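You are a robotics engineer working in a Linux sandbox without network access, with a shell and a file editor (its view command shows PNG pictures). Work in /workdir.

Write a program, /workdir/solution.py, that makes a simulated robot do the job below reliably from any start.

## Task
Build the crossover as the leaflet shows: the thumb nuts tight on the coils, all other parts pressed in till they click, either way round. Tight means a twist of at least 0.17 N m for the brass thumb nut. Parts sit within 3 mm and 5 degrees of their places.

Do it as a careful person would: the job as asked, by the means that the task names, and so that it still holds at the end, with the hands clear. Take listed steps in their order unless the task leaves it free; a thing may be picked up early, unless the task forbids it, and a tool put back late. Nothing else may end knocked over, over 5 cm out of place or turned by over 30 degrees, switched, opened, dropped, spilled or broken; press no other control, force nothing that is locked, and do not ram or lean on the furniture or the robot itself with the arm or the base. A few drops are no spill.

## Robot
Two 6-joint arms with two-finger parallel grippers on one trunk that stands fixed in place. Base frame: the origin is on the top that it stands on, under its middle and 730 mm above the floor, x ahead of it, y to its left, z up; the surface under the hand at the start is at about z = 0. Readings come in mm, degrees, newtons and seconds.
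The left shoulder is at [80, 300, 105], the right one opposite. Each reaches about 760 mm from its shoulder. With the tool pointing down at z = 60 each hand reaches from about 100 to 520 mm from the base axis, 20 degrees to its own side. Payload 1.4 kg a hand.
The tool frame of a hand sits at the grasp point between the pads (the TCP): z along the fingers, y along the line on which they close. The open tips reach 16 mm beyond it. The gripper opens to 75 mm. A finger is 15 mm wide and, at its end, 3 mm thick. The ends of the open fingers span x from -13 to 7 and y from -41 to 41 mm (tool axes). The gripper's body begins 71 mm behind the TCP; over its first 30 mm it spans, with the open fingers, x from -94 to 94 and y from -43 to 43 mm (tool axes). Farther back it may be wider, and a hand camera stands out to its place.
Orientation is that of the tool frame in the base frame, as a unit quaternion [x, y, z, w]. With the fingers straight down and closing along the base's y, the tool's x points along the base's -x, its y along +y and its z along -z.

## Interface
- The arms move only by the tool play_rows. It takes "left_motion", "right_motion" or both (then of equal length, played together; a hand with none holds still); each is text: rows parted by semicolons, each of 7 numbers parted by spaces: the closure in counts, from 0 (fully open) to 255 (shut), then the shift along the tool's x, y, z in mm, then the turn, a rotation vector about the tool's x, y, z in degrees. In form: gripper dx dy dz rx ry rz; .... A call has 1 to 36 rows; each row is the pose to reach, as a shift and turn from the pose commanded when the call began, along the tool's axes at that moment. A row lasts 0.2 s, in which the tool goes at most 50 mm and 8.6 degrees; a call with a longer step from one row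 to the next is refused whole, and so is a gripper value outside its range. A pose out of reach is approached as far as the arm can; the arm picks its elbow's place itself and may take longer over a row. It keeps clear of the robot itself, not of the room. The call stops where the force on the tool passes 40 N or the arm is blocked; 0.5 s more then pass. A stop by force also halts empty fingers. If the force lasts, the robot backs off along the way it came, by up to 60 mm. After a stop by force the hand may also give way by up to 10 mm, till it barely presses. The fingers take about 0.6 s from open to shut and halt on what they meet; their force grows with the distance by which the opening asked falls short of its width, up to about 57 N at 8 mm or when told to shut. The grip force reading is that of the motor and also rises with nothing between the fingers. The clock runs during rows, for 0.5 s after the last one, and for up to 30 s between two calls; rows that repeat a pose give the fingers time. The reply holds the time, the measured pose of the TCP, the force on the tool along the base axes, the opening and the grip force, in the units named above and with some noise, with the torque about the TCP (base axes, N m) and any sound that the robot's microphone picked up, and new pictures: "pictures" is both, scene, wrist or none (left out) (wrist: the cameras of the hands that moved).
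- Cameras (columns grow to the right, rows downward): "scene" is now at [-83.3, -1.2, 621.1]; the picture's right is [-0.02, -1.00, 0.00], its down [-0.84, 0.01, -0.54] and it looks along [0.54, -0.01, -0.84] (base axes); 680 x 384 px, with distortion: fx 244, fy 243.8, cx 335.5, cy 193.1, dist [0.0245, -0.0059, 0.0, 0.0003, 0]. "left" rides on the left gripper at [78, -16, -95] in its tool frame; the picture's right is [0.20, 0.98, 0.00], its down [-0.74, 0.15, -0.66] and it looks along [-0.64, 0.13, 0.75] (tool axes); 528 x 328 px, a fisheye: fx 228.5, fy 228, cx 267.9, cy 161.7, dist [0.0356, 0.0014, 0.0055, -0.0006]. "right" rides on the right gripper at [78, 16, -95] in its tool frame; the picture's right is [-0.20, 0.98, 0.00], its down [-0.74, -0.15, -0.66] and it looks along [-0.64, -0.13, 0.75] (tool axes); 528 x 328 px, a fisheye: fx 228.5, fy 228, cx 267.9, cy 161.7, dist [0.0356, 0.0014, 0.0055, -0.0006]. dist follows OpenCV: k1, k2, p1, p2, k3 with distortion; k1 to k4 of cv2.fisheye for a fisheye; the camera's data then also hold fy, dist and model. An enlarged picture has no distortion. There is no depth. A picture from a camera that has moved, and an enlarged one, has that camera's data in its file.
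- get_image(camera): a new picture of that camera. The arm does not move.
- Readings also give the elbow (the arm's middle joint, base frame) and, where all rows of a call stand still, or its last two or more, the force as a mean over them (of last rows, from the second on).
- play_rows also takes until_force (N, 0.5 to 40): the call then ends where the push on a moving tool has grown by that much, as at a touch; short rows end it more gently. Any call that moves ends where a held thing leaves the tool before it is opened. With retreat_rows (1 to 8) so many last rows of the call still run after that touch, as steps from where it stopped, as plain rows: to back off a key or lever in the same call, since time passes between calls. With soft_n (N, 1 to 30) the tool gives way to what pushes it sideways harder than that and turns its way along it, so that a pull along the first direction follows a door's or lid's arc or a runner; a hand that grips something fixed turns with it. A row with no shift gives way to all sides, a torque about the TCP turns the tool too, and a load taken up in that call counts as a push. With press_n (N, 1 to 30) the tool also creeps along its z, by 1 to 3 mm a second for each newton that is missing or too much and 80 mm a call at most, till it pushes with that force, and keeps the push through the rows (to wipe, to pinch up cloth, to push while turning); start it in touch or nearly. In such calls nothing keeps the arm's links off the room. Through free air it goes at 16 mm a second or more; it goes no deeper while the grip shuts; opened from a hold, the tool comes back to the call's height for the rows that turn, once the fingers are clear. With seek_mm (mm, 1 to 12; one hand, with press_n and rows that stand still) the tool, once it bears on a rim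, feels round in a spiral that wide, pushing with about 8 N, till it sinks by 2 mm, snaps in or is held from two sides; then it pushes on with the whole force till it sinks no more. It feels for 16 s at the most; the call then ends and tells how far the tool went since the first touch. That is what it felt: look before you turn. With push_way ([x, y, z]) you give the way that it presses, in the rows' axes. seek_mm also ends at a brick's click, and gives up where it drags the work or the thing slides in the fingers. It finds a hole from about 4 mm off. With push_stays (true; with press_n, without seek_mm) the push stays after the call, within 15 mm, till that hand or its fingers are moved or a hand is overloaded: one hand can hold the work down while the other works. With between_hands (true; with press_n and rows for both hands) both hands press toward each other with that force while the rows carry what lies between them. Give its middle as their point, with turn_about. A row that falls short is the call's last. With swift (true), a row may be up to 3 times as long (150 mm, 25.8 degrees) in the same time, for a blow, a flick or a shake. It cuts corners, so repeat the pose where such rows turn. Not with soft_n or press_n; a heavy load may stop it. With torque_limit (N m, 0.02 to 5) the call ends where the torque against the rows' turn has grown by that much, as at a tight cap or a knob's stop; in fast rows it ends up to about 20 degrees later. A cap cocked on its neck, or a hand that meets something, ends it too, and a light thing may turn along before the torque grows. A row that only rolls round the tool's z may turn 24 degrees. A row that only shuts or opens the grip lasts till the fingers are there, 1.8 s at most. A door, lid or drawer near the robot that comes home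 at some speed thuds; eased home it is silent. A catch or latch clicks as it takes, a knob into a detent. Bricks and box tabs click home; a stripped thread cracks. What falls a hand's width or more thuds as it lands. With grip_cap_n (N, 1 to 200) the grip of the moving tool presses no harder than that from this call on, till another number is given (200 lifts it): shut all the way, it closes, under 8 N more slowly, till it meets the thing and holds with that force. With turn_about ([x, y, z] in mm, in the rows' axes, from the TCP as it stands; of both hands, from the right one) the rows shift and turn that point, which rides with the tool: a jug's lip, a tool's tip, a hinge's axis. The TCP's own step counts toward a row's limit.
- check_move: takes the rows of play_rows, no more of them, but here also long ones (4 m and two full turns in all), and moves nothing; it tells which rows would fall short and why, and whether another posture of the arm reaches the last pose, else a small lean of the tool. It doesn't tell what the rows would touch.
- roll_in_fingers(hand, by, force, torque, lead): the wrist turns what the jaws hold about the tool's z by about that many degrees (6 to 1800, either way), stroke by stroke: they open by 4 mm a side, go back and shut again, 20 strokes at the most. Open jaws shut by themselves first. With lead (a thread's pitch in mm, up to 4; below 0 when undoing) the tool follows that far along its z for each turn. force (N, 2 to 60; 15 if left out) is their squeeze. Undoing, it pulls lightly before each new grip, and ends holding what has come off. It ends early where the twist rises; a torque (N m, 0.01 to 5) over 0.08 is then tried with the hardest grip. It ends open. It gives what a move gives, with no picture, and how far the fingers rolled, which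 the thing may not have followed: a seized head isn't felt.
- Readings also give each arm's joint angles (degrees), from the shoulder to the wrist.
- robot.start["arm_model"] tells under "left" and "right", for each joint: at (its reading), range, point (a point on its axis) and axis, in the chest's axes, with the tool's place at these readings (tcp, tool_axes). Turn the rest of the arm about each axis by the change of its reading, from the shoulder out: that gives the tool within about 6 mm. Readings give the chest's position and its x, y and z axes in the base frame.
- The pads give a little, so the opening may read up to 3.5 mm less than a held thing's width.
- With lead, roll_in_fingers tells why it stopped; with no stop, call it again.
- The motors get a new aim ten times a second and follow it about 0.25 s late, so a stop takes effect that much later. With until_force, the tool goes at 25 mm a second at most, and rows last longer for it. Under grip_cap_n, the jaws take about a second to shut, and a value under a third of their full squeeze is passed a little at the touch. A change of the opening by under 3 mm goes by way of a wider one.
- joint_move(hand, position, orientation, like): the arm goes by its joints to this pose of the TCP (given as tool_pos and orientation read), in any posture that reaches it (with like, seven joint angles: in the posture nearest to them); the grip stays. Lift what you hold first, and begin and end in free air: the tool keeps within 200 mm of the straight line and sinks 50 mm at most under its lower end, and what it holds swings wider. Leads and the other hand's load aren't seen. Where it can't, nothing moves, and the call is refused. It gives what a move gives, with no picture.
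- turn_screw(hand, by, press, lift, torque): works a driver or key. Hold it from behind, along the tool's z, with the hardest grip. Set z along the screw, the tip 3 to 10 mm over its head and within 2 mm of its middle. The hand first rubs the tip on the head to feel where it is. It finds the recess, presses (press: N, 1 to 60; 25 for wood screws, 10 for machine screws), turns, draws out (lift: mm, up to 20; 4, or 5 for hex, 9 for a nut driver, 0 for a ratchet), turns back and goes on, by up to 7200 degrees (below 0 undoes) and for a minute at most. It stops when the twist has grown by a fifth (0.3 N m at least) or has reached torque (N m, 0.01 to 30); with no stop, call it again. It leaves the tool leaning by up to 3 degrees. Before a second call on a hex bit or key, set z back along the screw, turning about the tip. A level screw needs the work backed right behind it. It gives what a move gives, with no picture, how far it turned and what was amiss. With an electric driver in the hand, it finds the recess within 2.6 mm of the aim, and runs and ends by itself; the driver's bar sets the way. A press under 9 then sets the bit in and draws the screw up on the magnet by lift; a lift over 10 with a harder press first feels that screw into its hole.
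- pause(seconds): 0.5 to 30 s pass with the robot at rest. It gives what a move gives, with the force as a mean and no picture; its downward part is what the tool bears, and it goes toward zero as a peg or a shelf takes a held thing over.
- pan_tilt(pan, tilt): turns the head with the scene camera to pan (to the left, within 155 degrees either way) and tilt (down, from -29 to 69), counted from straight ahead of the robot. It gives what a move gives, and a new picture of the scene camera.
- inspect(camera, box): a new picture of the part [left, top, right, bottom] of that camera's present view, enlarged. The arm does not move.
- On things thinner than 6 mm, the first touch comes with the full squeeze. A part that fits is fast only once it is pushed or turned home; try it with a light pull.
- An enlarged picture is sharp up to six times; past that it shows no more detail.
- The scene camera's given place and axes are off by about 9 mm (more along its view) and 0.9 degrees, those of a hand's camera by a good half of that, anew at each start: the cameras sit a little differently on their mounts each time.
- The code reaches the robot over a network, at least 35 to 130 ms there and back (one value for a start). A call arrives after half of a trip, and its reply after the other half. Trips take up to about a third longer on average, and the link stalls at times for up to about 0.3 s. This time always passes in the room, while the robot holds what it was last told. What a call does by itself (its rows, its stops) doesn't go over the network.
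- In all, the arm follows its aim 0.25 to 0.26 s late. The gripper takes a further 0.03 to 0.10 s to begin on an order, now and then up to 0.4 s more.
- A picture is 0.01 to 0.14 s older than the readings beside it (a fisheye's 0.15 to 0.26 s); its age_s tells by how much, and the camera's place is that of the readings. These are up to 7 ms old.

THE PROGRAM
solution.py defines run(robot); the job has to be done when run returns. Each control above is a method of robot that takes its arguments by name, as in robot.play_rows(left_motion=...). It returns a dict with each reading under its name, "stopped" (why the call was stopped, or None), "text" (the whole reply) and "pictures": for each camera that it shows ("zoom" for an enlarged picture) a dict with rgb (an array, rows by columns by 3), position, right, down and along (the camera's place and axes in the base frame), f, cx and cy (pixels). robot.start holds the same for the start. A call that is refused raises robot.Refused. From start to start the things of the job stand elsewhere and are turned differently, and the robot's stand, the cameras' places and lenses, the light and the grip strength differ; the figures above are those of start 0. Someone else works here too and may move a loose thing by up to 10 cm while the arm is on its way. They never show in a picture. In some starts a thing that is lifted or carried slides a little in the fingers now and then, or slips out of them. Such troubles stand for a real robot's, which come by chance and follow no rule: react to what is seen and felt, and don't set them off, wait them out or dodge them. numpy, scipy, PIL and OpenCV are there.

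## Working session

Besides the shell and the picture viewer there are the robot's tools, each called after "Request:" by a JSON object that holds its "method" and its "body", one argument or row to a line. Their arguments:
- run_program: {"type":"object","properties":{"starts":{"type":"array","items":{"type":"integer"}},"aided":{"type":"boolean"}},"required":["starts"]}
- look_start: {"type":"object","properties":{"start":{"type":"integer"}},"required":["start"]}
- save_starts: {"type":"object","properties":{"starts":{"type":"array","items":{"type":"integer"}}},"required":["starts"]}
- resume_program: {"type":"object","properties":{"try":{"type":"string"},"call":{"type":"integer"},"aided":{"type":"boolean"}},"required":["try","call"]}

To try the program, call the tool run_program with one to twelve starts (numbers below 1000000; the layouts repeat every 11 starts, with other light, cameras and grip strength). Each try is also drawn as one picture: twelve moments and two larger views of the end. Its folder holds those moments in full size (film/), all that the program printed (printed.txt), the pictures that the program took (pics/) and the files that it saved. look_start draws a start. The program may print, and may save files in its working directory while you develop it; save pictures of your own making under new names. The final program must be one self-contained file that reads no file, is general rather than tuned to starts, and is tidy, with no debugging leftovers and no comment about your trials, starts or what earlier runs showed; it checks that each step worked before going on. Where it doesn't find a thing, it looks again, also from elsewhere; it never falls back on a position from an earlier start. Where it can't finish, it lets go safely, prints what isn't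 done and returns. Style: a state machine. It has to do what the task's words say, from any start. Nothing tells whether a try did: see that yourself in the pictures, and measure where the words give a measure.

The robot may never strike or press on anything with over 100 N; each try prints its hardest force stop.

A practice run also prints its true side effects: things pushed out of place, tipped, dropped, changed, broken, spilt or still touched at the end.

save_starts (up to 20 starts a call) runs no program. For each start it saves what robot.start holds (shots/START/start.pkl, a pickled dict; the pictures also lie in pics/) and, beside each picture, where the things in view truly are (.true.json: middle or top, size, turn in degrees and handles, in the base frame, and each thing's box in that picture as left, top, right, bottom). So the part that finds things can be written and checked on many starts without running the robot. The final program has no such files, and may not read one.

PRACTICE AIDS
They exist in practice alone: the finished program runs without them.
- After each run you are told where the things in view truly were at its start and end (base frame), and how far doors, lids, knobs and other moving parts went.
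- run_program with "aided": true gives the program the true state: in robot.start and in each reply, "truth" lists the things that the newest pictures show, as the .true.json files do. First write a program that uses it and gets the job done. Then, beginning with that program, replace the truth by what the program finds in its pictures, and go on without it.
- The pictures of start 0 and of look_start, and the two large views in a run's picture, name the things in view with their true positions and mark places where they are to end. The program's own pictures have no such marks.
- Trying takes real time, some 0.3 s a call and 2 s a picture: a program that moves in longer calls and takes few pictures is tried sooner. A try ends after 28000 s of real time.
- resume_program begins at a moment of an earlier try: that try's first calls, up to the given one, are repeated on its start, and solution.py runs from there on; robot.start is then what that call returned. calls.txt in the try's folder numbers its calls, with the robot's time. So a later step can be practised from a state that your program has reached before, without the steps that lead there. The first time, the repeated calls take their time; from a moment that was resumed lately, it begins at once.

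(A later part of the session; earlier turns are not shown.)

```bash
cd /workdir && cat src/j_job.py | head -400
```

```text
# ----------------------------------------------------------------------------
# The job. Each state does one step, checks it and returns the next state.
# ----------------------------------------------------------------------------

def raised(tool, height):
    """The tool drawn back upwards within the plane of its fingers."""
    return shift(*(height * unit(Z - tool[2, 1] * tool[:3, 1]))) @ tool


class Job:
    MOST_FAILURES = 10
    NUT_PITCH, NUT_TURNS, NUT_OPENING = 1.0, 6.0, 42.0
    NUT_BEARS, NUT_TIGHT = 0.14, 0.32  # twists in N m

    def __init__(self, robot):
        self.robot = robot
        self.head = Head(robot)
        self.arms = [Arm(robot, hand) for hand in HANDS]
        self.fixed = [Body(BOARD, np.eye(4)), Body(GROUND, np.eye(4))]
        self.room = self.planner = None
        self.trunk, self.phantoms = [], []  # phantoms: parts that a closer look did not bear out
        self.loose, self.fitted, self.slack = [], {}, None  # slack: the place of a nut that is yet to be tightened
        self.part = self.place = self.move = None
        self.held = None  # the held part's pose in the tool
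        self.engaged = self.level = False  # whether that part is in its socket, and whether it lay level there
        self.counts, self.failed_grasps, self.misses = Counter(), [], []

    def run(self):
        state = self.survey
        while state:
            log(f'[{state.__name__}]', clock(self))  #DEV
            try:
                state = state()
            except (Trouble, self.robot.Refused) as trouble:
                print(f"{state.__name__}: {trouble}")
                log('TROUBLE', trouble)  #DEV
                state = self.after_trouble(state)
        for place in self.todo:
            print(f"Not done: the {place.kind.name} at {place.at} is not fitted.")
        if self.slack:
            print(f"Not done: the thumb nut at {self.slack.at} is not tight.")

    def after_trouble(self, state):
        if state == self.let_go:
            return None
        if state == self.stop:
            return self.let_go
        return self.stop if self.count("failures") > self.MOST_FAILURES else self.recover

    def count(self, name):
        self.counts[name] += 1
        return self.counts[name]

    @property
    def todo(self):
        return [place for place in PLACES if place not in self.fitted]

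    @property
    def arm(self):
        return self.move.arm

    def others(self):
        """All parts but the one at hand."""
        return [part for part in (*self.loose, *self.fitted.values()) if part is not self.part]

    def give_way(self, arm):
        for other in self.arms:
            if other is not arm:
                other.park(self.room)

    def travel(self, arm, tool, opening):
        self.give_way(arm)
        load = np.zeros((0, 3)) if self.held is None else apply(self.held, self.part.kind.points)
        arm.calibration.residual = np.eye(4)
        arm.travel(arm.calibration.joints(tool), self.room, np.vstack([arm.points(opening), load]))

    # -- Seeing with a hand's camera -------------------------------------------

    @staticmethod
    def hand_in(arm, view):
        return Body(finger_solids(arm.opening) + PALM, view.pose @ inverse(arm.calibration.mount))

    def surroundings(self, arm, view):
        """What a hand's camera may see besides the board: the ground, the hand and the parts."""
        hand = self.hand_in(arm, view)
        bodies = [*self.fixed[1:], hand, *self.others()]
        if self.part:
            bodies.append(self.part if self.held is None else Body(self.part.solids, hand.pose @ self.held))
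        return bodies

    def register(self, arm, view, guess, prior, stages):
        """Correct the pose of a hand's camera by the board's edges."""
        view.pose = inverse(guess) @ view.pose
        for steps in stages:
            fit = fit_pose(view, self.fixed[0], self.surroundings(arm, view), prior, steps, 6)
            view.pose = inverse(fit.pose) @ view.pose
        log('  register', round(fit.support, 2), round(fit.evidence), difference(view.pose, arm.camera, arm.tool[:3, 3]))  #DEV
        keep('board', view, self.fixed[0], self.surroundings(arm, view), fit.support)  #DEV
        return fit.support > 0.47

    def sight_board(self, arm, point):
        """Take a picture of the board round a point and take out what is left of the arm's error there."""
        for radius, reach in ((62, 4.5), (110, 14)):
            view = arm.look(point, radius)
            guess = search_pose(view, [np.eye(4)], BOARD, self.surroundings(arm, view), reach * view.scale(point), 2.5)
            if self.register(arm, view, guess, information(2.5, 0.35, about=point), ((2.5, 1.5), (1.0,))):
                arm.calibration.residual = view.pose @ inverse(arm.camera) @ arm.calibration.residual
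                return view
        raise Trouble("the board does not show in the hand's picture")

    def doubt(self, part):
        """What speaks against a part: that it lies in the robot's trunk, or where it was sought in vain."""
        if any(body.distance(part.position) < 15 for body in self.trunk):
            return 2.0
        return 0.25 * sum(norm(other.position - part.position) < 15
                          for other in self.phantoms if other.kind is part.kind)

    def sight_part(self, arm, kind, point, radius, least=0.75):
        """The loose part of this kind that a hand's camera shows near a point, if any."""
        view = arm.look(point, radius)
        scenery = [*self.fixed, self.hand_in(arm, view), *self.others()]
        finder = Finder(view, scenery, point, 1.5)
        spots = finder.spots(kind)
        found = finder.best(kind, [point, *spots[norm((spots - point)[:, :2]) < radius][:2]], least)
        keep('look', view, found[0] if found else None, scenery, bool(found))  #DEV
        for part in found:
            grounded = finder.settle(kind, part.pose, self.fixed)
            log('  size cue', kind.name, (part.pose - grounded)[:3, 3])  #DEV
            part.pose = blend(grounded, part.pose, 0.6)
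            return part

    def sight_near(self, arm, view, expected, sway):
        """Fit the part at hand where it is expected or, if that is clearly better, slid or turned in the fingers."""
        kind, centre = self.part.kind, expected[:3, 3]
        tool = view.pose @ inverse(arm.calibration.mount)
        others = near(view, [*self.fixed, *self.others(), Body(finger_solids(arm.opening), tool)],
                      centre, 2.5 * kind.bound)
        scale = view.scale(centre)
        steps = np.maximum(scale * np.array([0.7, 0.45, 0.25, 0.15]), 0.8)

        def fit(pitches, spread):
            guesses = [nudge(expected, np.r_[0, 0, 0, pitch * tool[:3, 1]], centre) for pitch in pitches]
            start = search_pose(view, guesses or [expected], kind.solids, others,
                                11 * scale * bool(guesses), 0.6 * scale, 1.5 * scale)
            prior = information(1.0, spread, tool[:3, :3])
            return fit_part(view, kind, start, others, prior, steps, 0.7 * scale)

        fits = [fit((), 0.05), fit((0,), 0.05), fit(range(-24, 25, 8), sway)]
        turned = norm(difference(fits[2].pose, expected, centre)[3:])
        if kind.round:  # its outline says little of its lean
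            doubt = 18 if turned > 9 else np.inf
        else:
            doubt = 7 if 3 < turned < 12 else 15
        best = fits[np.argmax([fit.evidence / scale for fit in fits] - np.array([0, 5, doubt]))]
        log('  near', [f'{f.support:.2f}/{f.evidence / scale:.0f}' for f in fits], 'moved', difference(fits[0].pose, expected, centre)[:3] @ tool[:3, :3], 'turned', difference(fits[2].pose, expected, centre)[3:] @ tool[:3, :3], 'SLID' * (best is fits[1]) + 'TURNED' * (best is fits[2]))  #DEV
        keep('held', view, Body(kind.solids, best.pose), others, best.support)  #DEV
        if best.support < 0.3:
            raise Trouble(f"the {kind.name} does not show where it should")
        return best.pose

    def sight_held(self, view, foot=None):
        """See how the held part lies in the fingers.

        Its size in the picture tells its distance only roughly. That follows better from the height of
        its foot on the ground or, in free air, from the fact that a part which slides goes straight down.
        """
        tool = view.pose @ inverse(self.arm.calibration.mount)
        expected = tool @ self.held
        seen = self.sight_near(self.arm, view, expected, (0.5, 6, 0.5))
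        ray, gap = unit(seen[:3, 3] - view.eye), (seen - expected)[:3, 3]
        if foot is not None:
            seen = view.slide(seen, 0, foot + self.part.kind.below(seen))
        elif abs(gap @ ray) > 5.5 and norm(np.cross(gap, ray)) < 2 and not self.misses:
            seen = shift(*(-0.2 * ray * (gap @ ray))) @ seen
            log('  SIZE')  #DEV
        else:
            seen = self.plumb(view, seen, expected)
        log('  held', *(difference(seen, expected, expected[:3, 3]).reshape(2, 3)))  #DEV
        self.held = inverse(tool) @ seen

    @staticmethod
    def plumb(view, seen, model):
        """A pose moved along the line of sight till it is as nearly above or below a model as can be."""
        ray, gap = seen[:3, 3] - view.eye, (model - seen)[:3, 3]
        weighted = ray * (1, 1, 0.01)
        return shift(*(ray * (gap @ weighted) / (ray @ weighted))) @ seen

    def check_grip(self, arm, width):
        if not -4 < arm.opening - width < 2:
            raise Trouble(f"the fingers are {arm.opening:.0f} mm apart on a part {width:.0f} mm wide")

    # -- Finding things --------------------------------------------------------

    def survey(self):
        """Find the loose parts with the scene camera."""
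        self.part = None
        self.give_way(None)
        view = self.head.overview(self.count("surveys") - 1)
        if self.room is None:
            self.fixed.append(self.head.leaflet())
            for arm in self.arms:
                arm.calibration.base = self.head.base
            self.map_room()
        finder = Finder(view, [*self.fixed, *self.fitted.values()], np.zeros(3), 0.1, self.doubt)
        found = finder.find_all([place.kind for place in self.todo], 0.8 - 0.12 * min(self.counts["searches"], 3))
        for part, earlier in itertools.product(found, self.loose):
            if part.kind is earlier.kind and norm(part.position - earlier.position) < 20:
                part.pose = part.kind.twin(part.pose, earlier.pose)
        self.loose = found
        log('  found', len(self.loose), 'of', len(self.todo), [(p.kind.name, p.position.round().tolist()) for p in self.loose])  #DEV
        keep('scene', view, None, [], True)  #DEV
        self.room.furnish(self.others())
        return self.calibrate

    def map_room(self):
        self.trunk = [Body(MAST, self.head.base), *(arm.pedestal for arm in self.arms)]
        self.room = Room([*self.fixed, *self.trunk, Body(FURNITURE, np.eye(4))])
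        self.room.furnish(self.others())
        self.planner = Planner(self.arms, self.room)

    def viewpoints(self, arm, targets, distance):
        """Poses in free air from which a hand's camera is aimed at one of these points."""
        aim = inverse(shift(z=distance)) @ inverse(arm.calibration.mount)
        tools = np.array([shift(*target) @ spin(z=heading) @ spin(y=180 + pitch) @ spin(x=lean)
                          @ pose(arm.calibration.mount[:3, :3]) @ aim
                          for target in targets for heading in range(0, 360, 20)
                          for pitch in (-10, 12, 34) for lean in (-20, 0, 20)])
        costs = self.planner.rate(arm, tools, FULL_OPENING, 10, least=36)
        return tools[np.isfinite(costs) & (arm.margin(tools) > 12)]

    def calibrate(self):
        """Calibrate each arm from a few widely different views of the board."""
        for arm in self.arms:
            calibration = arm.calibration
            if len(calibration.samples) >= 7:
                continue
            side = np.sign((calibration.base @ np.r_[arm.kinematics.base, 1])[1])
            tools = self.viewpoints(arm, [(x, side * y, 0) for x in (-30, 20) for y in (-40, 30, 95)], 235)
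            joints = calibration.joints(tools) * (2.5, 1.5, 1.5, 1.5, 1.5, 0.7)
            chosen = [norm(joints - joints.mean(0)).argmin()]
            for _ in range(11):
                chosen.append(norm(joints[:, None] - joints[chosen]).min(1).argmax())
            chosen[1:7] = sorted(chosen[1:7], key=lambda index: joints[index, 5])
            views, mounted = [], False
            for tool in tools[chosen]:
                if len(calibration.samples) < 7:
                    self.travel(arm, tool, FULL_OPENING)
                    views.append(arm.look(apply(arm.camera, (0, -12, 235)), 160))
                    mounted |= arm.find_mount(views)
                    self.add_sample(arm, views[-1])
            arm.light = np.median([view.light_on_mat([self.fixed[0], *self.surroundings(arm, view)])
                                   for view in views], axis=0)
            log('  values', arm.hand, step_of(calibration.mount), '\n', calibration.values)  #DEV
            if len(calibration.samples) < 7 or not mounted:
                calibration.samples = []
                raise Trouble(f"the {arm.hand} hand's camera does not show the board and the fingers")
            self.map_room()
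        return self.choose

    def add_sample(self, arm, view):
        view.pose = arm.camera
        guesses = [nudge(np.eye(4), np.r_[0, 0, 0, angle * view.pose[:3, 2]], view.eye) for angle in (-4, 0, 4)]
        reach = 45 if arm.calibration.samples else 84
        guess = search_pose(view, guesses, BOARD, self.surroundings(arm, view), reach, 3)
        if self.register(arm, view, guess, information(20, 3), ((3, 3, 2), (1.3, 0.8))):
            arm.calibration.add(arm.joints, arm.play, view.pose)

    def search(self):
        """Look for a missing part from elsewhere: with the head turned, then with the hands' cameras."""
        searches, kind = self.count("searches"), self.todo[0].kind
        if searches > 4:
            print(f"There is no {kind.name} that a hand can take.")
            return self.stop
        if searches != 3:
            return self.survey
        self.part = None
        for arm, side in zip(self.arms, (1, -1)):
            for x, y in ((-160, 60), (-130, 300), (20, 320), (170, 280), (140, 80), (0, 60)):
                target = np.array([x, side * y, MAT_TOP])
                tools = self.viewpoints(arm, [target], 270)
                if len(tools):
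                    arm.closure = 0.0
                    self.travel(arm, tools[self.planner.rate(arm, tools, FULL_OPENING, 10).argmin()], FULL_OPENING)
                    part = self.sight_part(arm, kind, target, 170, 0.85)
                    if part:
                        self.loose.append(part)
                        return self.choose
        return self.survey

    # -- Picking up ------------------------------------------------------------

    def plan(self, part, stay):
        self.part = part
        self.room.furnish(self.others())
        places = [place for place in self.todo if place.kind is part.kind]
        move, place = self.planner.plan(part, places, self.others(), stay, self.failed_grasps)
        log('  plan', part.kind.name, step_of(part.pose).round(), move and f'{move.arm.hand} {move.width} {move.opening} {step_of(move.tool @ spin(y=180)).round()} cost {move.cost:.1f} {move.final} {step_of(move.target).round()}')  #DEV
        return move, place

    def choose(self):
        """Of the parts that come next in the leaflet, take one that lies on the board or else the easiest."""
        if self.slack:
            return self.tighten
        if not self.todo:
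            return self.verify
        plans = [(*self.plan(part, 0.4), part) for part in self.loose if part.kind is self.todo[0].kind]
        plans = [plan for plan in plans if plan[0]]
        if not plans:
            self.phantoms += [part for part in self.loose if part.kind is self.todo[0].kind]
            return self.search
        self.move, self.place, self.part = min(
            plans, key=lambda plan: (ground_level(plan[2].position) < BOARD_TOP, plan[0].cost))
        self.counts["looks"] = self.counts["regrips"] = 0
        return self.look

    def look(self):
        """Go above the part, find it from close by and plan again."""
        arm, part = self.arm, self.part
        self.room.furnish([part, *self.others()])
        arm.closure = arm.closure_for(self.move.opening)
        above = raised(self.move.tool, Planner.LIFT)
        self.failed_grasps.append(self.move.tool)
        self.travel(arm, above, self.move.opening)
        self.failed_grasps.pop()
        seen = (self.sight_part(arm, part.kind, part.position, part.kind.bound + 26)
                or self.sight_part(arm, part.kind, part.position, 130))
        if not seen:
            self.phantoms.append(part)
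            raise Trouble(f"the {part.kind.name} is not where it was")
        log('  seen', round(seen.support, 2), round(seen.colour, 2), seen.position - part.position, 'tilt', round(part.kind.tilt(seen.pose), 1))  #DEV
        moved = norm(seen.position - part.position)
        part.pose = part.kind.twin(seen.pose, part.pose)
        looks = self.count("looks")
        move, place = self.plan(part, 1.5 * looks)
        if move is None or looks > 5:
            raise Trouble(f"there is no grasp for the {part.kind.name}")
        self.move, self.place = move, place
        change = difference(raised(move.tool, Planner.LIFT), above, above[:3, 3])
        return self.grasp if move.arm is arm and moved < 15 and norm(change[3:]) < 32 else self.look

    def grasp(self):
        """Take the part, and see how it lies in the fingers before it leaves the ground."""
        arm, move, part = self.arm, self.move, self.part
        self.failed_grasps.append(move.tool)
        self.misses = []
        arm.closure = arm.closure_for(move.opening)
        if norm(turn_vector(inverse(arm.goal) @ move.tool)) > 6:
            arm.glide(raised(move.tool, Planner.LIFT))
        arm.settle(raised(move.tool, part.kind.bound + 4), 1.5)
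        arm.settle(move.tool, 1.2, 60)
        log('  down', (arm.tool - move.tool)[:3, 3])  #DEV
        if norm((arm.tool - move.tool)[:3, 3]) > 3.5:
            raise Trouble(f"the hand does not get down to the {part.kind.name}")
        arm.grip(0)
        self.check_grip(arm, move.width)
        self.held = inverse(move.tool) @ part.pose
        self.held[[0, 2], 3] = apply(inverse(arm.tool), part.position)[[0, 2]]
        self.sight_held(arm.look(part.position, part.kind.bound + 9), part.position[2] - part.kind.below(part.pose))
        arm.glide(raised(arm.goal, Planner.LIFT))
        self.check_grip(arm, move.width)
        return self.carry if move.final else self.set_down

    def set_down(self):
        """Leave the part on the mat for a new grasp."""
        arm, move, part = self.arm, self.move, self.part
        self.travel(arm, shift(z=Planner.LIFT - 10) @ move.target @ inverse(self.held), move.width)
        self.check_grip(arm, move.width)
        self.sight_held(arm.look(move.target[:3, 3] + (Planner.LIFT - 10) * Z, part.kind.bound + 12))
        self.put(move.target)
        self.failed_grasps.pop()
        if self.count("regrasps") > 5:
            raise Trouble(f"the {part.kind.name} does not come to lie as it should")
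        return self.choose

    def put(self, target):
        """Lower the held part on to the mat and let go of it."""
        arm, tool = self.arm, target @ inverse(self.held)
        arm.settle(shift(z=6) @ tool, 2.0)
        arm.glide(shift(z=-0.5) @ tool, 25, free=False)
        arm.grip(self.move.width + Planner.WIDE)
        self.held = None
        self.part.pose = self.part.kind.levelled(target, MAT_TOP)
        arm.glide(raised(tool, Planner.LIFT))

    # -- Fitting ---------------------------------------------------------------

    def height(self):
        """How far the held part is above its place."""
        return (self.arm.tool @ self.held)[2, 3] - self.place.pose[2, 3]

    def seat(self, height=0.0, aside=(0, 0)):
        """The tool's pose that has the held part so far above and beside its place."""
        return shift(*aside, height) @ self.move.target @ inverse(self.held)

    def offset(self):
        """How far the foot of the held part is beside its place."""
        foot = (0, 0, -np.sign(self.move.target[2, 2]) * self.part.kind.size[2] / 2)
        return (apply(self.arm.tool @ self.held, foot) - apply(self.move.target, foot))[:2]
```

```bash
cd /workdir && cat src/j_job.py | tail -n +401
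```

```text
    def sight_place(self):
        """See the board and the held part in one picture."""
        self.check_grip(self.arm, self.move.width)
        view = self.sight_board(self.arm, (self.arm.tool @ self.held)[:3, 3] - 6 * Z)
        self.sight_held(view)
        return view

    def face_place(self):
        """Turn the part's target the way that leaves the hand most room."""
        arm, move, place = self.arm, self.move, self.place
        targets = place.pose @ place.kind.symmetries
        tools = targets @ inverse(self.held)
        costs = self.planner.rate(arm, tools, move.width + Planner.NARROW, place.hover, least=-3.0, spare=2.0)
        log('  facing', costs.min())  #DEV
        if not np.isfinite(costs.min()):
            raise Trouble(f"the {place.kind.name} can't be fitted the way it lies in the fingers")
        costs += np.nan_to_num(np.abs(arm.calibration.joints(tools) - arm.joints).max(-1)) / 150
        move.target = targets[costs.argmin()]

    def carry(self):
        """Bring the part above its place."""
        self.face_place()
        self.travel(self.arm, self.seat(self.place.hover), self.move.width)
        self.misses, self.arm.clicked = [], False
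        return self.align

    def align(self):
        """Hold the part a little above its stud or socket and correct by a picture."""
        arm, gap = self.arm, self.place.depth + 6
        for _ in range(3):
            before = self.held
            self.sight_place()
            log('  offset', self.offset(), 'height', round(self.height(), 1))  #DEV
            if norm(turn_vector(inverse(before) @ self.held)) > 4:
                if self.count("turns") % 4 == 0:
                    raise Trouble(f"the {self.part.kind.name} keeps turning in the fingers")
                return self.carry
            change = difference(self.seat(gap), arm.tool, arm.tool[:3, 3])
            if norm(change[:3]) < 3 and norm(change[3:]) < 2:
                break
            arm.settle(self.seat(gap), 2.0, 40)
        return self.insert

    def next_aim(self):
        """Where to try: close to the place, but away from the spots at which the part has stayed on the rim."""
        spots = lattice((-3, -3), (3, 3), 0.25)
        sight = unit((self.place.pose - self.arm.camera)[:2, 3])
        belief = np.exp(-0.5 * ((spots @ sight / 1.3) ** 2 + (spots @ (-sight[1], sight[0]) / 0.7) ** 2))
        for miss in self.misses:
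            belief *= 1 - 0.8 * np.exp(-0.5 * (norm(spots - miss) / 0.7) ** 2)
        return spots[(np.exp(-0.5 * (norm(spots[:, None] - spots) / 0.9) ** 2) @ belief).argmax()]

    def insert(self):
        """Lower the part; if it stays on the rim, see where it is and try again."""
        arm, place, aim = self.arm, self.place, self.next_aim()
        if self.misses:
            arm.glide(shift(z=5) @ arm.tool, 40, free=False)
            arm.glide(self.seat(place.depth + 6, aim), 40)
        arm.glide(self.seat(place.depth - 6, aim), 20, push=place.push)
        log('  entered', round(self.height() - place.depth, 1), 'aim', aim, 'offset', self.offset(), arm.clicked)  #DEV
        depth = place.depth if arm.clicked else self.sight_depth()
        in_mouth = depth > 1.3 or (depth > -0.5 and norm(self.offset()) < 0.6)
        if place.fixing == "click" and depth < 3 and in_mouth:
            arm.glide(self.seat(place.depth - 6, aim), 20, push=14)
            log('  nudged', round(self.height() - place.depth, 1), arm.clicked)  #DEV
            depth = place.depth if arm.clicked else self.sight_depth()
        if depth < 3:
            return self.missed
        self.engaged = True
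        return self.press if place.fixing == "click" else self.lower

    def missed(self):
        """Note where the part has stayed on the rim, which also tells its height in the fingers."""
        arm, place = self.arm, self.place
        if not self.misses or self.height() > place.depth:
            part, eye = arm.tool @ self.held, arm.camera[:3, 3]
            self.held = inverse(arm.tool) @ along_ray(part, eye, part[:3, 3] - eye, place.pose[2, 3] + place.depth)
        self.misses.append(self.offset())
        self.engaged = False
        log('  MISS', self.offset())  #DEV
        if len(self.misses) > 11:
            raise Trouble(f"the {place.kind.name} does not go in")
        return self.insert

    def sight_depth(self):
        """How far the part has gone in: by the hand's height and, till the rim has been felt, by a slanting view."""
        view, place = self.sight_place(), self.place
        sighted = (self.plumb(view, self.arm.tool @ self.held, place.pose) - place.pose)[2, 3]
        trust = 0 if self.misses else min(1 - unit(place.pose[:3, 3] - view.eye)[2] ** 2, 0.5)
        log('  depth', round(place.depth - sighted, 1), round(place.depth - self.height(), 1), 'offset', self.offset(), round(trust, 2))  #DEV
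        return place.depth - trust * sighted - (1 - trust) * self.height()

    def rest(self):
        """How far above its place the part is when the hand lets go."""
        return self.NUT_TURNS * self.NUT_PITCH * (self.place.fixing == "thread")

    def lower(self):
        """Slide a coil down its stud, or a nut down to its thread, easing off where it catches."""
        for _ in range(10):
            before = self.height()
            if before < self.rest() + 1.5:
                break
            self.arm.glide(self.seat(max(self.rest(), before - 10)), 40, push=1.5)
            log('  lowered', round(self.height() - self.rest(), 1), 'offset', self.offset())  #DEV
            if self.height() > self.place.depth - 2:
                return self.missed
            if self.height() < self.rest() + 3:
                break
            if before - self.height() < 3:
                self.arm.glide(self.seat(self.height() + 4), 40, free=False)
        return self.release

    def press(self):
        """Press the held part into its socket."""
        arm = self.arm
        if not arm.clicked:
            arm.glide(self.seat(), 25, push=14)
            log('  pressed', round(self.height(), 1), 'offset', self.offset(), arm.clicked)  #DEV
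        arm.glide(self.seat(), 40, push=1.0)
        return self.release

    def release(self):
        """Let go, and see whether the part is in; if it is not, take it again, higher up, and go on."""
        arm, place, kind = self.arm, self.place, self.part.kind
        seated(self)  #DEV
        arm.grip(self.move.width + Planner.NARROW)
        self.held, self.engaged = None, False
        self.part.pose = expected = shift(z=self.rest()) @ self.move.target
        if not (arm.clicked and place.fixing == "click"):
            view = self.sight_board(arm, place.pose[:3, 3])
            seen = self.plumb(view, self.sight_near(arm, view, expected, 4), expected)
            miss = difference(kind.twin(seen, expected), expected, expected[:3, 3])
            log('  home', miss)  #DEV
            self.level = norm(miss[3:]) < 3.5
            limit = 4.0 if place.fixing == "click" else 2.5
            if norm(miss[:3]) > limit or norm(miss[3:]) > 3 * limit:
                return self.regrip(seen)
        arm.glide(shift(z=kind.size[2] / 2 + 14) @ arm.tool, 80)
        return self.thumb if place.fixing == "click" else self.placed

    def thumb(self):
        """Press on the part's top with the fingertips, which sets it level and clicks it home."""
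        arm, kind = self.arm, self.part.kind
        top = self.place.pose[:3, 3] + kind.size[2] / 2 * Z
        tool = pose(arm.goal[:3, :3], top) @ shift(z=-TIP)
        arm.grip(3)
        arm.settle(shift(z=7) @ tool, 1.2, 60)
        for force in (12, 19):
            arm.glide(tool, 25, push=force)
            log('  thumb', force, (arm.tool - tool)[:3, 3], arm.clicked)  #DEV
            if arm.clicked:
                break
        left = (arm.tool - tool)[2, 3]
        arm.glide(shift(z=20) @ tool, 60)
        if arm.clicked:
            return self.placed
        if not (kind.two_faced and self.level and left < 2.5):
            raise Trouble(f"the {kind.name} does not click")
        print(f"The {kind.name} lies in its place but does not click, so it is taken to be upside down.")
        self.part.pose = self.part.pose @ spin(x=180)
        self.rise(arm)
        return self.choose

    def placed(self):
        """Count the part as fitted."""
        self.loose.remove(self.part)
        self.fitted[self.place], self.part = Part(self.place.kind, self.place.pose), None
        self.room.furnish(self.others())
        if self.place.fixing == "thread":
            self.slack = self.place
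        return self.tighten if self.slack else self.done

    def regrip(self, seen):
        arm = self.arm
        if self.count("regrips") > 3:
            raise Trouble(f"the {self.part.kind.name} does not go home")
        tips = apply(arm.tool, (0, 0, TIP))[2] - seen[2, 3]
        arm.glide(shift(z=np.clip(self.part.kind.size[2] / 2 - 5 - tips, 0, 4)) @ arm.tool, 40)
        arm.grip(0)
        self.check_grip(arm, self.move.width)
        self.held = inverse(arm.tool) @ seen
        self.sight_place()
        arm.glide(self.seat(self.height() + 2), 40, free=False)
        self.misses = []
        return self.insert

    def tighten(self):
        """Run the nut down stroke by stroke, the last turns slowly, till the twist shows it tight."""
        place = self.place = self.slack
        self.part = self.fitted[place]
        self.room.furnish(self.others())
        arm, tools = self.planner.stroke(place, self.NUT_OPENING)
        if arm is None:
            raise Trouble("no hand can turn the thumb nut")
        self.room.furnish([self.part, *self.others()])
        arm.closure = arm.closure_for(self.NUT_OPENING)
        self.travel(arm, shift(z=place.hover) @ tools[0], self.NUT_OPENING)
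        left = self.turns_left(arm)
        sweep = (len(tools) - 1) * Planner.PITCH_STEP / 360

        def stroke(turns):
            return arm.calibration.joints(shift(z=self.NUT_PITCH * max(turns, 0)) @ tools)

        arm.settle(shift(z=self.NUT_PITCH * left) @ tools[0], 1.0, 60)
        while True:
            arm.grip(0)
            self.check_grip(arm, place.kind.size[0])
            if left - sweep > 1.0:
                arm.twist(stroke(left - 1.5))
            elif self.snug(arm, stroke(left - 1.5)):
                break
            reached = norm(stroke(left) - arm.joints).argmin()
            left -= reached * Planner.PITCH_STEP / 360
            log('  stroke', round(left, 2), 'twist', round(arm.moment[2], 2), 'at', (arm.tool @ inverse(tools[reached]) @ place.pose)[:3, 3] - place.pose[:3, 3], arm.opening)  #DEV
            if left < -3:
                raise Trouble("the thumb nut does not get tight")
            arm.grip(self.NUT_OPENING)
            arm.twist(stroke(left)[reached::-1])
        arm.unwind()
        arm.grip(self.NUT_OPENING)
        arm.glide(shift(z=place.hover) @ arm.tool, 80)
        if self.turns_left(arm) > 2:
            raise Trouble("the thumb nut is tight before it is down")
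        self.slack = self.part = None
        return self.done

    def snug(self, arm, path):
        """Turn the nut slowly along a stroke, and step by step once it bears. Tells whether it is tight."""
        at = 0
        while at < len(path) - 1:
            at += 1
            arm.twist(path[at:at + 1])
            log('  snug', at, round(arm.moment[2], 2))  #DEV
            if arm.moment[2] > self.NUT_TIGHT:
                return True
            if arm.moment[2] < self.NUT_BEARS and at < len(path) - 4:
                arm.twist(path[at + 1:-2], self.NUT_BEARS)
                at = norm(path - arm.joints).argmin()
        return False

    def turns_left(self, arm):
        """How many turns the nut is above its coil, as a picture shows."""
        home = self.place.pose
        view = self.sight_board(arm, home[:3, 3])
        seen = self.sight_near(arm, view, shift(z=3) @ home, 2)
        log('  nut above', round((self.plumb(view, seen, home) - home)[2, 3], 1))  #DEV
        return (self.plumb(view, seen, home) - home)[2, 3] / self.NUT_PITCH

    def done(self):
        print(f"Fitted: the {self.place.kind.name} at {self.place.at}.")
        self.counts = Counter(checks=self.counts["checks"])
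        self.failed_grasps, self.phantoms = [], []
        return self.choose

    # -- Troubles and the end --------------------------------------------------

    def free_hands(self):
        """Put a part that is still held back on the mat, open the fingers and lift the hands."""
        for arm in self.arms:
            if arm.parked:
                continue
            if self.held is not None and not self.engaged and arm.closure > 250 and arm.opening > 4:
                self.put_back()
                continue
            if arm.closure > 250:
                arm.unwind()
                arm.grip(arm.opening + Planner.NARROW + 2)
            self.held, self.engaged = None, False
            self.rise(arm)

    def rise(self, arm):
        """Lift a hand straight up, clear of the tallest things."""
        height = 85 - apply(arm.tool, (0, 0, TIP))[2]
        for rise in np.arange(height, 3, -10):
            if arm.margin(raised(arm.tool, rise)) > 1:
                arm.glide(raised(arm.tool, rise), 80)
                break

    def put_back(self):
        """Lay the held part on the mat: flat if that can be, else as it is held or with the hand upright."""
        arm, kind = self.arm, self.part.kind
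        self.rise(arm)
        lying = pose((arm.tool @ self.held)[:3, :3])
        rests = pose(kind.levelled(lying, 0)[:3, :3]), lying, pose(align(arm.tool[:3, 2], -Z)) @ lying
        for rest, drop in itertools.product(rests, (1, 8)):
            targets = np.array([shift(*spot, MAT_TOP + kind.below(rest) + drop) @ spin(z=angle) @ rest
                                for spot in self.planner.spots(kind, self.others()) for angle in range(0, 360, 30)])
            tools = targets @ inverse(self.held)
            costs = self.planner.rate(arm, tools, self.move.width + Planner.WIDE, Planner.LIFT, least=0.0)
            costs += np.nan_to_num(np.abs(arm.calibration.joints(tools) - arm.joints).max(-1)) / 40
            if np.isfinite(costs.min()):
                self.travel(arm, shift(z=Planner.LIFT - 10) @ tools[costs.argmin()], self.move.width)
                return self.put(targets[costs.argmin()])
        raise Trouble(f"there is no room to put the {kind.name} down")

    def recover(self):
        """After a trouble, free the hands and look at the table afresh."""
        if self.engaged and self.arm.opening > self.move.width - 4:
            return self.release
        self.free_hands()
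        return self.survey

    def verify(self):
        """With the hands clear, see that every part is in its place."""
        self.part = None
        self.give_way(None)
        view, missing = self.head.overview(self.count("checks") - 1), []
        for place, part in self.fitted.items():
            self.part = part
            others = near(view, [*self.fixed, *self.others()], part.position, 2 * part.kind.bound)
            fit = fit_pose(view, part, others, information(1.0, 0.5), (1.3, 0.8), 2.5)
            miss = norm((self.plumb(view, fit.pose, part.pose) - part.pose)[:3, 3])
            log('  verify', part.kind.name, round(fit.support, 2), round(miss, 1))  #DEV
            if fit.support < 0.35 or miss > 5:
                missing.append(place)
        keep('scene', view, None, [], True)  #DEV
        if missing and self.counts["checks"] < 3:
            return self.verify
        for place in missing:
            del self.fitted[place]
        return self.survey if missing else self.stop

    def stop(self):
        """End with the hands empty and clear of the work."""
        self.free_hands()
        self.give_way(None)

    def let_go(self):
        """Open the fingers, low over the table, where nothing better has worked."""
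        for arm in self.arms:
            if arm.closure > 250:
                if self.held is not None and not self.engaged:
                    points = np.vstack([arm.points(FULL_OPENING), apply(self.held, self.part.kind.points)])
                    drop = self.room.clearance(arm.tool[None], points)[1, 0] - 3
                    drops = [drop for drop in np.linspace(drop, 0, 8) if arm.margin(shift(z=-drop) @ arm.tool) > 1]
                    arm.glide(shift(z=-max(drops, default=0)) @ arm.tool, 60)
                arm.grip(arm.opening + Planner.WIDE)
                self.rise(arm)


def run(robot):
    Job(robot).run()
```

```bash
cd /workdir && cat src/g_arm.py src/h_planner.py
```

```text
# ----------------------------------------------------------------------------
# The arms. Their readings are off by degrees, so each is calibrated against the
# board, and from then on is told where to go in the board's frame.
# ----------------------------------------------------------------------------

class Trouble(Exception):
    """A step did not work."""


class Calibration:
    """Where the tool truly is for given joint readings.

    The rows of its values are the joints' offsets, their flex under gravity,
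    their play under gravity and under friction, and errors of the base and the tool.
    """

    USUAL = np.array([[0] * 6, [0, 0.6, 0.2, 0.4, 0.3, 0], [0, 0, 0, 0.1, 0.2, 0], [0] * 6,
                      [0, 0, 0, 0, -0.5, 0], [-0.85, 0, 0.2, 0, -1.15, 0]])
    SPREADS = np.array([[2.5] * 6, [1.5] * 6, [0.3] * 6, [0.15] * 6,
                        [15, 15, 8, 0.3, 0.3, 1.5], [1, 1, 1, 0.4, 0.4, 0.4]])
    MASS_CENTRE = (-30, 0, -90)

    def __init__(self, kinematics, mount):
        self.kinematics, self.mount = kinematics, mount
        self.base, self.residual = np.eye(4), np.eye(4)
        self.values, self.usual_bend = self.USUAL, np.zeros(6)
        self.samples = []

    def _bend(self, joints, play, values):
        load = -self.kinematics.levers(joints, self.MASS_CENTRE)[..., 2] / 300
        return values[0] + values[1] * load + values[2] * np.tanh(30 * load) + values[3] * play

    def _model(self, joints, play, values):
        bent = self.kinematics.tool(joints + self._bend(joints, play, values))
        return self.base @ motion(values[4]) @ bent @ motion(values[5])

    def tool(self, joints, play=0.0):
        return self.residual @ self._model(joints, play, self.values)

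    def joints(self, tools, play=0.0, rounds=3):
        """The readings at which the tool truly has these poses."""
        base = self.residual @ self.base @ motion(self.values[4])
        bent = self.kinematics.solve(inverse(base) @ tools @ inverse(motion(self.values[5])))
        joints = bent - self.usual_bend
        for _ in range(rounds):
            joints = bent - self._bend(joints, play, self.values)
        return joints

    def add(self, joints, play, camera):
        """Fit the values anew with one more pose of the camera."""
        self.samples.append((joints, play, camera))
        joints, play, cameras = (np.array(column) for column in zip(*self.samples))
        seen = self.mount @ inverse(cameras)

        def misfit(flat):
            values = flat.reshape(6, 6)
            errors = step_of(seen @ self._model(joints, play, values)) / np.repeat((0.6, 0.2), 3)
            return np.r_[errors.ravel(), ((values - self.USUAL) / self.SPREADS).ravel()]

        fit = least_squares(misfit, self.values.ravel(), x_scale=self.SPREADS.ravel(), loss="soft_l1",
                            f_scale=2.5, max_nfev=10)
        self.values = fit.x.reshape(6, 6)
        self.usual_bend = self._bend(joints, play, self.values).mean(0)
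        log('  calib', np.abs(fit.fun[:-36].reshape(-1, 6)).max(0) * np.repeat((0.6, 0.2), 3))  #DEV


class Arm:
    """One arm with its gripper and its camera."""

    PARK = np.array([0, -50, 110, 50, 90, 0.0])
    STIFFNESS = np.array([80, 80, 80, 9, 10, 8.0])  # N m to the radian
    FRICTION = np.array([0.15, 0.15, 0.28, 0.23, 0.15, 0.15])  # degrees by which a joint trails its command
    PLAY = 0.13

    def __init__(self, robot, hand):
        start = robot.start
        self.robot, self.hand = robot, hand
        self.kinematics = Kinematics(start["arm_model"][hand],
                                     pose(np.array(start["chest axes"]).T, start["chest position"]))
        self.lens, self.light = start["pictures"][hand], 0.0
        self.command = self._measured(start)
        self.drawn_mount = inverse(self.command) @ camera_pose(self.lens)
        self.calibration = Calibration(self.kinematics, self.drawn_mount)
        self.joints = self.aim = self.kinematics.solve(self.command)
        self.play, self.sag = np.zeros((2, 6))
        self.closure, self.parked, self.clicked = 0.0, False, False
        self._note(start)

    def _measured(self, reply):
        return pose(Rotation.from_quat(reply[f"{self.hand}_orientation"]).as_matrix(), reply[f"{self.hand}_tool_pos"])

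    def _play_at(self, joints):
        return np.clip(self.play + (joints - self.joints) / self.PLAY, -1, 1)

    def _note(self, reply):
        joints = self.kinematics.solve(self._measured(reply))
        self.play, self.joints = self._play_at(joints), joints
        self.opening = reply[f"{self.hand}_gripper_width"]
        self.moment = np.array(reply[f"{self.hand}_moment"])
        self.stopped = reply.get("stopped")
        self.clicked |= "snap" in str(reply.get("heard"))

    @property
    def tool(self):
        return self.calibration.tool(self.joints, self.play)

    @property
    def goal(self):
        """The pose that it was last sent to."""
        return self.calibration.tool(self.aim, self.play)

    @property
    def camera(self):
        return self.tool @ self.calibration.mount

    @property
    def pedestal(self):
        calibration = self.calibration
        return Body(PEDESTAL, calibration.base @ motion(calibration.values[4]) @ shift(*self.kinematics.base[:2]))

    def find_mount(self, views):
        """Place the camera on the hand by the fingers, which alone stay sharp in the mean of its pictures."""
        views = [view for view in views if view.f == views[0].f and (view.middle == views[0].middle).all()]
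        grey = np.mean([view.rgb for view in views], axis=0).max(-1)
        tool = pose(DOWN, (0, 0, 100))
        view = View(dict(rgb=np.dstack([grey] * 3), f=views[0].f, cx=views[0].middle[0], cy=views[0].middle[1]),
                    tool @ self.drawn_mount)
        fingers = finger_solids(self.opening)
        others = [Body(PALM, tool), Body([box("mat", (1e4, 1e4), -1, 0)], np.eye(4))]
        guess = search_pose(view, [tool], fingers, others, 36, 2, 5)
        fit = fit_pose(view, Body(fingers, guess), others, information(6, 0.3), (2, 1.3, 0.8), 4, tool)
        log('  fingers', round(fit.support, 2), step_of(inverse(view.pose) @ fit.pose))  #DEV
        if fit.support > 0.6:
            self.calibration.mount = inverse(fit.pose) @ view.pose
        return fit.support > 0.6

    def points(self, opening):
        return hand_points(round(min(opening, FULL_OPENING)), tuple(self.calibration.mount[:3, 3].round()))

    def margin(self, tools):
        return self.kinematics.margin(self.calibration.joints(tools, rounds=0))

    def gap(self, tools, opening):
        """How far the hand stays from its own arm at these poses."""
        balls = [(0, side * (opening / 2 + 12), z, 0) for side in (-1, 1) for z in (-14, 14)]
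        balls += [(x, y, -61, 17) for x in (-61, -9) for y in (-43, 43)] + [(81, self.drawn_mount[1, 3], -117, 11)]
        return self.kinematics.gap(self.calibration.joints(tools, rounds=1), np.array(balls))

    def rows(self, path, reach=40.0, swing=8.0):
        """Joint angles along a path, so spaced that no row goes or turns too far."""
        rows = []
        for start, end in zip(path, path[1:]):
            shares = np.linspace(0, 1, 17)
            tools = self.kinematics.tool(start + shares[:, None] * (end - start))
            steps = step_of(inverse(tools[:-1]) @ tools[1:])
            length = np.r_[0, np.cumsum(np.maximum(norm(steps[:, :3]) / reach, norm(steps[:, 3:]) / swing))]
            marks = np.linspace(0, length[-1], max(1, int(np.ceil(length[-1]))) + 1)[1:]
            rows += [start + share * (end - start) for share in np.interp(marks, length, shares)]
        return rows

    def send(self, rows, closures=None, **options):
        """Play rows of commanded joint angles."""
        tools = self.kinematics.tool(np.clip(rows, self.kinematics.low + 0.2, self.kinematics.high - 0.2))
        closures = np.broadcast_to(self.closure if closures is None else closures, len(rows))
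        self.parked = False
        for batch in np.array_split(np.arange(len(rows)), -(-len(rows) // 36)):
            table = np.c_[closures[batch], step_of(inverse(self.command) @ tools[batch])]
            text = ";".join(" ".join(f"{number:.3f}" for number in row) for row in table)
            reply = self.robot.play_rows(**{f"{self.hand}_motion": text}, **options)
            self._note(reply)
            self.closure, self.command = closures[batch[-1]], tools[batch[-1]]
            track(self, reply)  #DEV
            if self.stopped or any("out of reach" in key for key in reply):
                self.command, self.aim = self._measured(reply), self.joints
                self.stopped = self.stopped or "out of reach"
                return

    def follow(self, path, push=0.0, free=True):
        """Go through these joint readings, then push down with so many newtons.

        In free air, a share of what is left of the way is taken as sag and made up for from then on.
        """
        path = np.array(path)
        if np.isnan(path).any():
            raise Trouble("a pose is out of reach")
        path = np.clip(path, self.kinematics.low + 1, self.kinematics.high - 1)
        way = path[-1] - self.joints
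        lead = self.sag + np.clip(0.8 * way, -self.FRICTION, self.FRICTION)
        load = np.degrees(-self.kinematics.levers(path[-1], (0, 0, TIP))[:, 2] / 1000 / self.STIFFNESS)
        forces = np.linspace(0, push, int(np.ceil(push / 3)) + 1)[1:, None]
        rows = self.rows([self.kinematics.solve(self.command), *(path + lead), *(path[-1] + lead + forces * load)])
        self.aim = path[-1]
        self.send(rows + rows[-1:])
        if self.stopped:
            raise Trouble(f"the {self.hand} arm was stopped: {self.stopped}")
        if free and not push:
            gain = np.interp(np.abs(way).max(), (3, 15), (0.4, 0.7))
            self.sag = np.clip(self.sag + gain * np.clip(self.aim - self.joints, -2, 2), -3, 3)

    def glide(self, tool, speed=100.0, **options):
        """Go straight to a pose, at so many mm a second."""
        start = self.goal
        count = int(norm(tool[:3, 3] - start[:3, 3]) / (0.2 * speed)) + 1
        tools = np.array([blend(start, tool, (step + 1) / count) for step in range(count)])
        play = self._play_at(self.calibration.joints(tool, self.play))
        self.follow(self.calibration.joints(tools, play), **options)

    def settle(self, tool, within, speed=100.0):
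        """Go to a pose in free air and correct till the readings agree."""
        for _ in range(3):
            self.glide(tool, speed)
            if norm((self.tool - tool)[:3, 3]) < within:
                break

    def twist(self, path, limit=None):
        """Turn along a path of joint readings: swiftly, or slowly till the twist reaches a limit."""
        rows = path + self.sag
        if limit:
            self.send([*rows, rows[-1]], torque_limit=limit)
        else:
            self.send([*rows[1:-1:2], rows[-1], rows[-1]], swift=True)
        if not self.stopped:
            self.aim = path[-1]

    def unwind(self):
        """Take the command back to where the hand is, so that it does not spring when it lets go."""
        self.follow([self.joints], free=False)

    def travel(self, joints, room, points):
        """Go by the joints, drawing the arm up and in as far as it takes to stay clear."""
        best = None
        for share in (0, 0.08, 0.16, 0.3, 0.5):
            ends = np.array([self.joints, joints])
            drawn = ends + share * (self.PARK - ends) * (0, 1, 1, 0, 0, 0)
            path = np.array([ends[0], *drawn, ends[1]] if share else ends)
            room_left = room.clearance(self.calibration.tool(np.array([ends[0], *self.rows(path, 10, 4)])), points)[1]
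            spare = room_left.min() - min(20, room_left[0] - 2, room_left[-1] - 2)
            if best is None or spare > best[0] + 2:
                best = spare, path
            if spare >= 0:
                break
        log('  travel', self.hand, 'share', share, 'spare', round(best[0], 1))  #DEV
        self.follow(best[1][1:])

    def park(self, room=None):
        """Rest high up, out of the way of the other arm and of the scene camera."""
        if self.parked:
            return
        self.calibration.residual = np.eye(4)
        if room:
            self.travel(self.PARK, room, self.points(self.opening))
        else:
            self.follow([self.PARK])
        self.command = self.kinematics.tool(self.PARK + self.sag)
        self._note(self.robot.joint_move(
            hand=self.hand, position=self.command[:3, 3].tolist(),
            orientation=Rotation.from_matrix(self.command[:3, :3]).as_quat().tolist()))
        self.parked = True

    @staticmethod
    def closure_for(opening):
        return float(np.clip(255 * (1 - opening / FULL_OPENING), 0, 255))

    def grip(self, opening):
        """Open or shut the fingers where they are."""
        self.send([self.kinematics.solve(self.command)], self.closure_for(opening))

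    def look(self, point, radius):
        """An enlarged picture of what lies within a radius of a point."""
        local = apply(inverse(self.camera), point)
        centre = np.array([self.lens["cx"], self.lens["cy"]])
        middle = centre + self.lens["f"] * np.radians(angle_between(local, Z)) * unit(local[:2])
        size = np.array(self.lens["rgb"].shape[1::-1])
        half = np.clip(self.lens["f"] * np.arctan(radius / norm(local)), 44, size.min() / 2)
        middle = np.clip(middle, half, size - half)
        reply = self.robot.inspect(camera=self.hand, box=[int(edge) for edge in (*(middle - half), *(middle + half))])
        return View(reply["pictures"]["zoom"], self.camera, self.light)


# ----------------------------------------------------------------------------
# Planning grasps. A part that no single grasp takes from where it lies to its
# place is put down on the mat on the way, turned as needed, for a new grasp.
# ----------------------------------------------------------------------------

@dataclass
class Move:
    """One carry: who grasps the part how, and the pose that it is taken to."""
    arm: Arm
    tool: np.ndarray
    width: float
    opening: float
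    target: np.ndarray
    final: bool
    cost: float


class Planner:
    PITCH_STEP = 7.5
    PITCHES = np.arange(-180, 180, PITCH_STEP)
    DEPTHS = np.array([4.5, 3, 1.5, 0, -2])  # of the fingertips beyond the part's middle
    DEPTH_COSTS = np.array([0, 0.1, 0.25, 0.5, 1.5])
    TIPPING_COSTS = {0: 0.0, 1: 0.8, -1: 0.8, 2: 2.5, -2: 2.5}  # for letting go so many pitch steps off level
    REGRASP_COST = 5.0
    WIDE, NARROW = 15.0, 6.0  # what the fingers open beyond a part's width to take it and to leave it
    SQUEEZES = [(WIDE, 2.0, 0.0), (9.0, 1.0, 3.0), (6.0, -1.5, 12.0)]  # spare opening, least clearance, cost
    LIFT = 50.0
    SPOTS = [(x, y) for x, ys in ((-126, (-55, 20, -130, 100, -210)), (-40, (230, -230)), (60, (230, -230)),
                                  (126, (-55, 40, -150)), (-100, (300, -300))) for y in ys]

    def __init__(self, arms, room):
        self.arms, self.room = arms, room

    @classmethod
    @functools.cache
    def grasps(cls, kind):
        """The widths across which a part can be held, and tool poses in its frame by width, pitch and depth."""
        middle = shift(z=kind.handle)
        frames = [(kind.size[1], middle), (kind.size[0], middle @ spin(z=90)), (kind.size[2], spin(x=90))]
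        widths, frames = zip(*frames[::1 + kind.round])
        return widths, np.array([[[frame @ spin(y=180 + pitch) @ shift(z=depth - TIP) for depth in cls.DEPTHS]
                                  for pitch in cls.PITCHES] for frame in frames])

    def rate(self, arm, tools, opening, lift, exact=False, least=2.0, spare=6.0):
        """The cost of having the hand at each of these poses and lifting it from there; infinite where it can't.

        Exact work asks for an upright hand and a view that is neither flat nor plumb. least is the
        clearance that the hand needs, spare the angle that its joints must keep from their limits.
        """
        costs = np.full(tools.shape[:-2], np.inf)
        sight = -tools[..., 2, :3] @ arm.calibration.mount[:3, 2]
        chosen = (tools[..., 2, 2] < -0.6) & (sight > 0.12)
        if exact:
            chosen &= (tools[..., 2, 2] < -0.83) & (sight > 0.42) & (sight < 0.96)
        if not chosen.any():
            return costs
        tools = tools[chosen]
        lifted = shift(z=lift) @ tools
        margin = np.minimum(arm.margin(tools), arm.margin(lifted))
        wrists = (tools @ (-40, 0, -140, 1))[:, :2]
        for other in self.arms:
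            if other is not arm:
                margin[norm(wrists - other.calibration.tool(other.PARK)[:2, 3]) < 205] = -1
        tight, roomy, gap = np.full((3, len(tools)), -np.inf)
        reachable = margin > spare
        tight[reachable], roomy[reachable] = self.room.clearance(tools[reachable], arm.points(opening))
        gap[tight >= least] = 20
        folded = (tight >= least) & (norm((tools - arm.pedestal.pose)[:, :2, 3]) < 260)
        gap[folded] = np.minimum(arm.gap(tools[folded], opening), arm.gap(lifted[folded], opening))
        tilt, slant, lean = np.degrees([np.arccos(np.minimum(-tools[:, 2, 2], 1)),
                                        np.arccos(np.minimum(sight[chosen], 1)),
                                        np.arcsin(np.clip(tools[:, 2, 1], -1, 1))])
        cost = ((tilt / (19 if exact else 32)) ** 2 + (np.maximum(slant - 48, 0) / 16) ** 2 + (lean / 20) ** 2
                + (np.maximum(14 - margin, 0) / 10) ** 2 + (np.maximum(15 - gap, 0) / 5) ** 2
                + np.clip(4 - tight, 0, 2) / 3 + np.clip(3 - roomy, 0, 9) / 6)
        costs[chosen] = np.where(gap > -3, cost, np.inf)
        return costs

    def options(self, kind, matrix, spare, lift, exact=False, least=2.0, stay=0.0):
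        """For a part at a pose, the best tool pose and its cost by arm, closing axis, pitch and depth.

        stay weighs how far the arm would have to go from where it is.
        """
        widths, grasps = self.grasps(kind)
        tools = matrix @ kind.symmetries[:, None, None, None] @ grasps
        costs = np.array([np.stack([self.rate(arm, tools[:, axis], width + spare, lift, exact, least)
                                    for axis, width in enumerate(widths)], 1) for arm in self.arms])
        if stay:
            for arm, cost in zip(self.arms, costs):
                finite = np.isfinite(cost)
                way = np.abs(arm.calibration.joints(tools[finite], rounds=0) - arm.joints).max(-1)
                cost[finite] += stay * np.minimum(np.nan_to_num(way, nan=180) / 30, 1 + 0.5 * arm.parked)
        best = costs.argmin(1)
        return tools[(best, *np.indices(best.shape)[1:])], costs.min(1)

    def spots(self, kind, others):
        """Spots on the mat with room for a part."""
        return [spot for spot in self.SPOTS
                if all(norm(other.position[:2] - spot) > kind.bound + other.kind.bound + 12 for other in others)]

    def plan(self, part, places, others, stay, failures=()):
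        """The next move that takes a part towards one of these places, and that place."""
        kind = part.kind
        tools, takings = map(np.array, zip(*(self.options(kind, part.pose, spare, self.LIFT, least=least, stay=stay)
                                             for spare, least, _ in self.SQUEEZES)))
        takings += np.reshape(self.SQUEEZES, (-1, 1, 1, 1, 1, 3))[..., 2]
        for failed in failures:
            takings += 3 * (np.abs(tools - failed)[..., :3, :3].max((-1, -2)) < 0.3)
        holding = self.DEPTH_COSTS + 1.2 * np.arange(takings.shape[2])[:, None, None]
        taking = takings.min(0) + holding
        goals = np.array([self.options(kind, place.pose, self.NARROW, place.hover, True)[1] for place in places])
        finishing = goals.min(0)
        onward, rests = finishing, []
        if (taking + finishing).min() > self.REGRASP_COST:
            rests = [shift(*spot, MAT_TOP + kind.below(rest)) @ rest
                     for spot in self.spots(kind, others)[:9] for rest in kind.rests(30, kind.reversible)]
            level = np.array([self.options(kind, rest, self.WIDE, self.LIFT)[1] for rest in rests])
            slender = np.reshape([kind.below(rest) > 1.2 * kind.size[1] for rest in rests], (-1, 1, 1, 1, 1))
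            leaving = np.array([np.roll(level, -steps, axis=3) + cost * (1 + 3 * slender)
                                for steps, cost in self.TIPPING_COSTS.items()])
            for _ in range(3):
                ahead = (level + holding + onward).reshape(len(rests), -1).min(1)
                detours = leaving + self.REGRASP_COST + ahead[:, None, None, None, None]
                onward = np.minimum(finishing, detours.min((0, 1)))
        total = taking + onward
        grasp = np.unravel_index(total.argmin(), total.shape)
        if not np.isfinite(total[grasp]):
            return None, None
        arm, axis, pitch, depth = grasp
        place = places[goals[(slice(None), *grasp)].argmin()]
        squeeze, width = takings[(slice(None), *grasp)].argmin(), self.grasps(kind)[0][axis]
        move = Move(self.arms[arm], tools[(squeeze, *grasp)], width, width + self.SQUEEZES[squeeze][0],
                    place.pose, True, total[grasp])
        if onward[grasp] < finishing[grasp]:
            tipping, rest = np.unravel_index(detours[(..., *grasp)].argmin(), detours.shape[:2])
            pitch = (pitch + list(self.TIPPING_COSTS)[tipping]) % len(self.PITCHES)
            tool = self.options(kind, rests[rest], self.WIDE, self.LIFT)[0][arm, axis, pitch, depth]
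            target = tool @ inverse(move.tool) @ part.pose
            move.target, move.final = shift(z=MAT_TOP + kind.below(target) - target[2, 3]) @ target, False
        return move, place

    def stroke(self, place, opening):
        """The arm and the tool poses for the longest clockwise stroke round a nut's axis."""
        turns = np.array([spin(z=-angle) for angle in np.arange(0, 720, self.PITCH_STEP)])
        best, found = -np.inf, (None, None)
        for arm, pitch in itertools.product(self.arms, np.flatnonzero(np.abs(self.PITCHES) < 25)):
            tools = place.pose @ turns @ self.grasps(place.kind)[1][0, pitch, 0]
            costs = self.rate(arm, tools, opening, place.hover, True)
            runs, count = ndimage.label(np.isfinite(costs))
            for run in (np.flatnonzero(runs == number + 1) for number in range(count)):
                merit = len(run) - 3 * costs[run].mean() - 2 * arm.parked
                if 8 < len(run) <= len(turns) / 2 and merit > best:
                    best, found = merit, (arm, tools[run])
        return found
```

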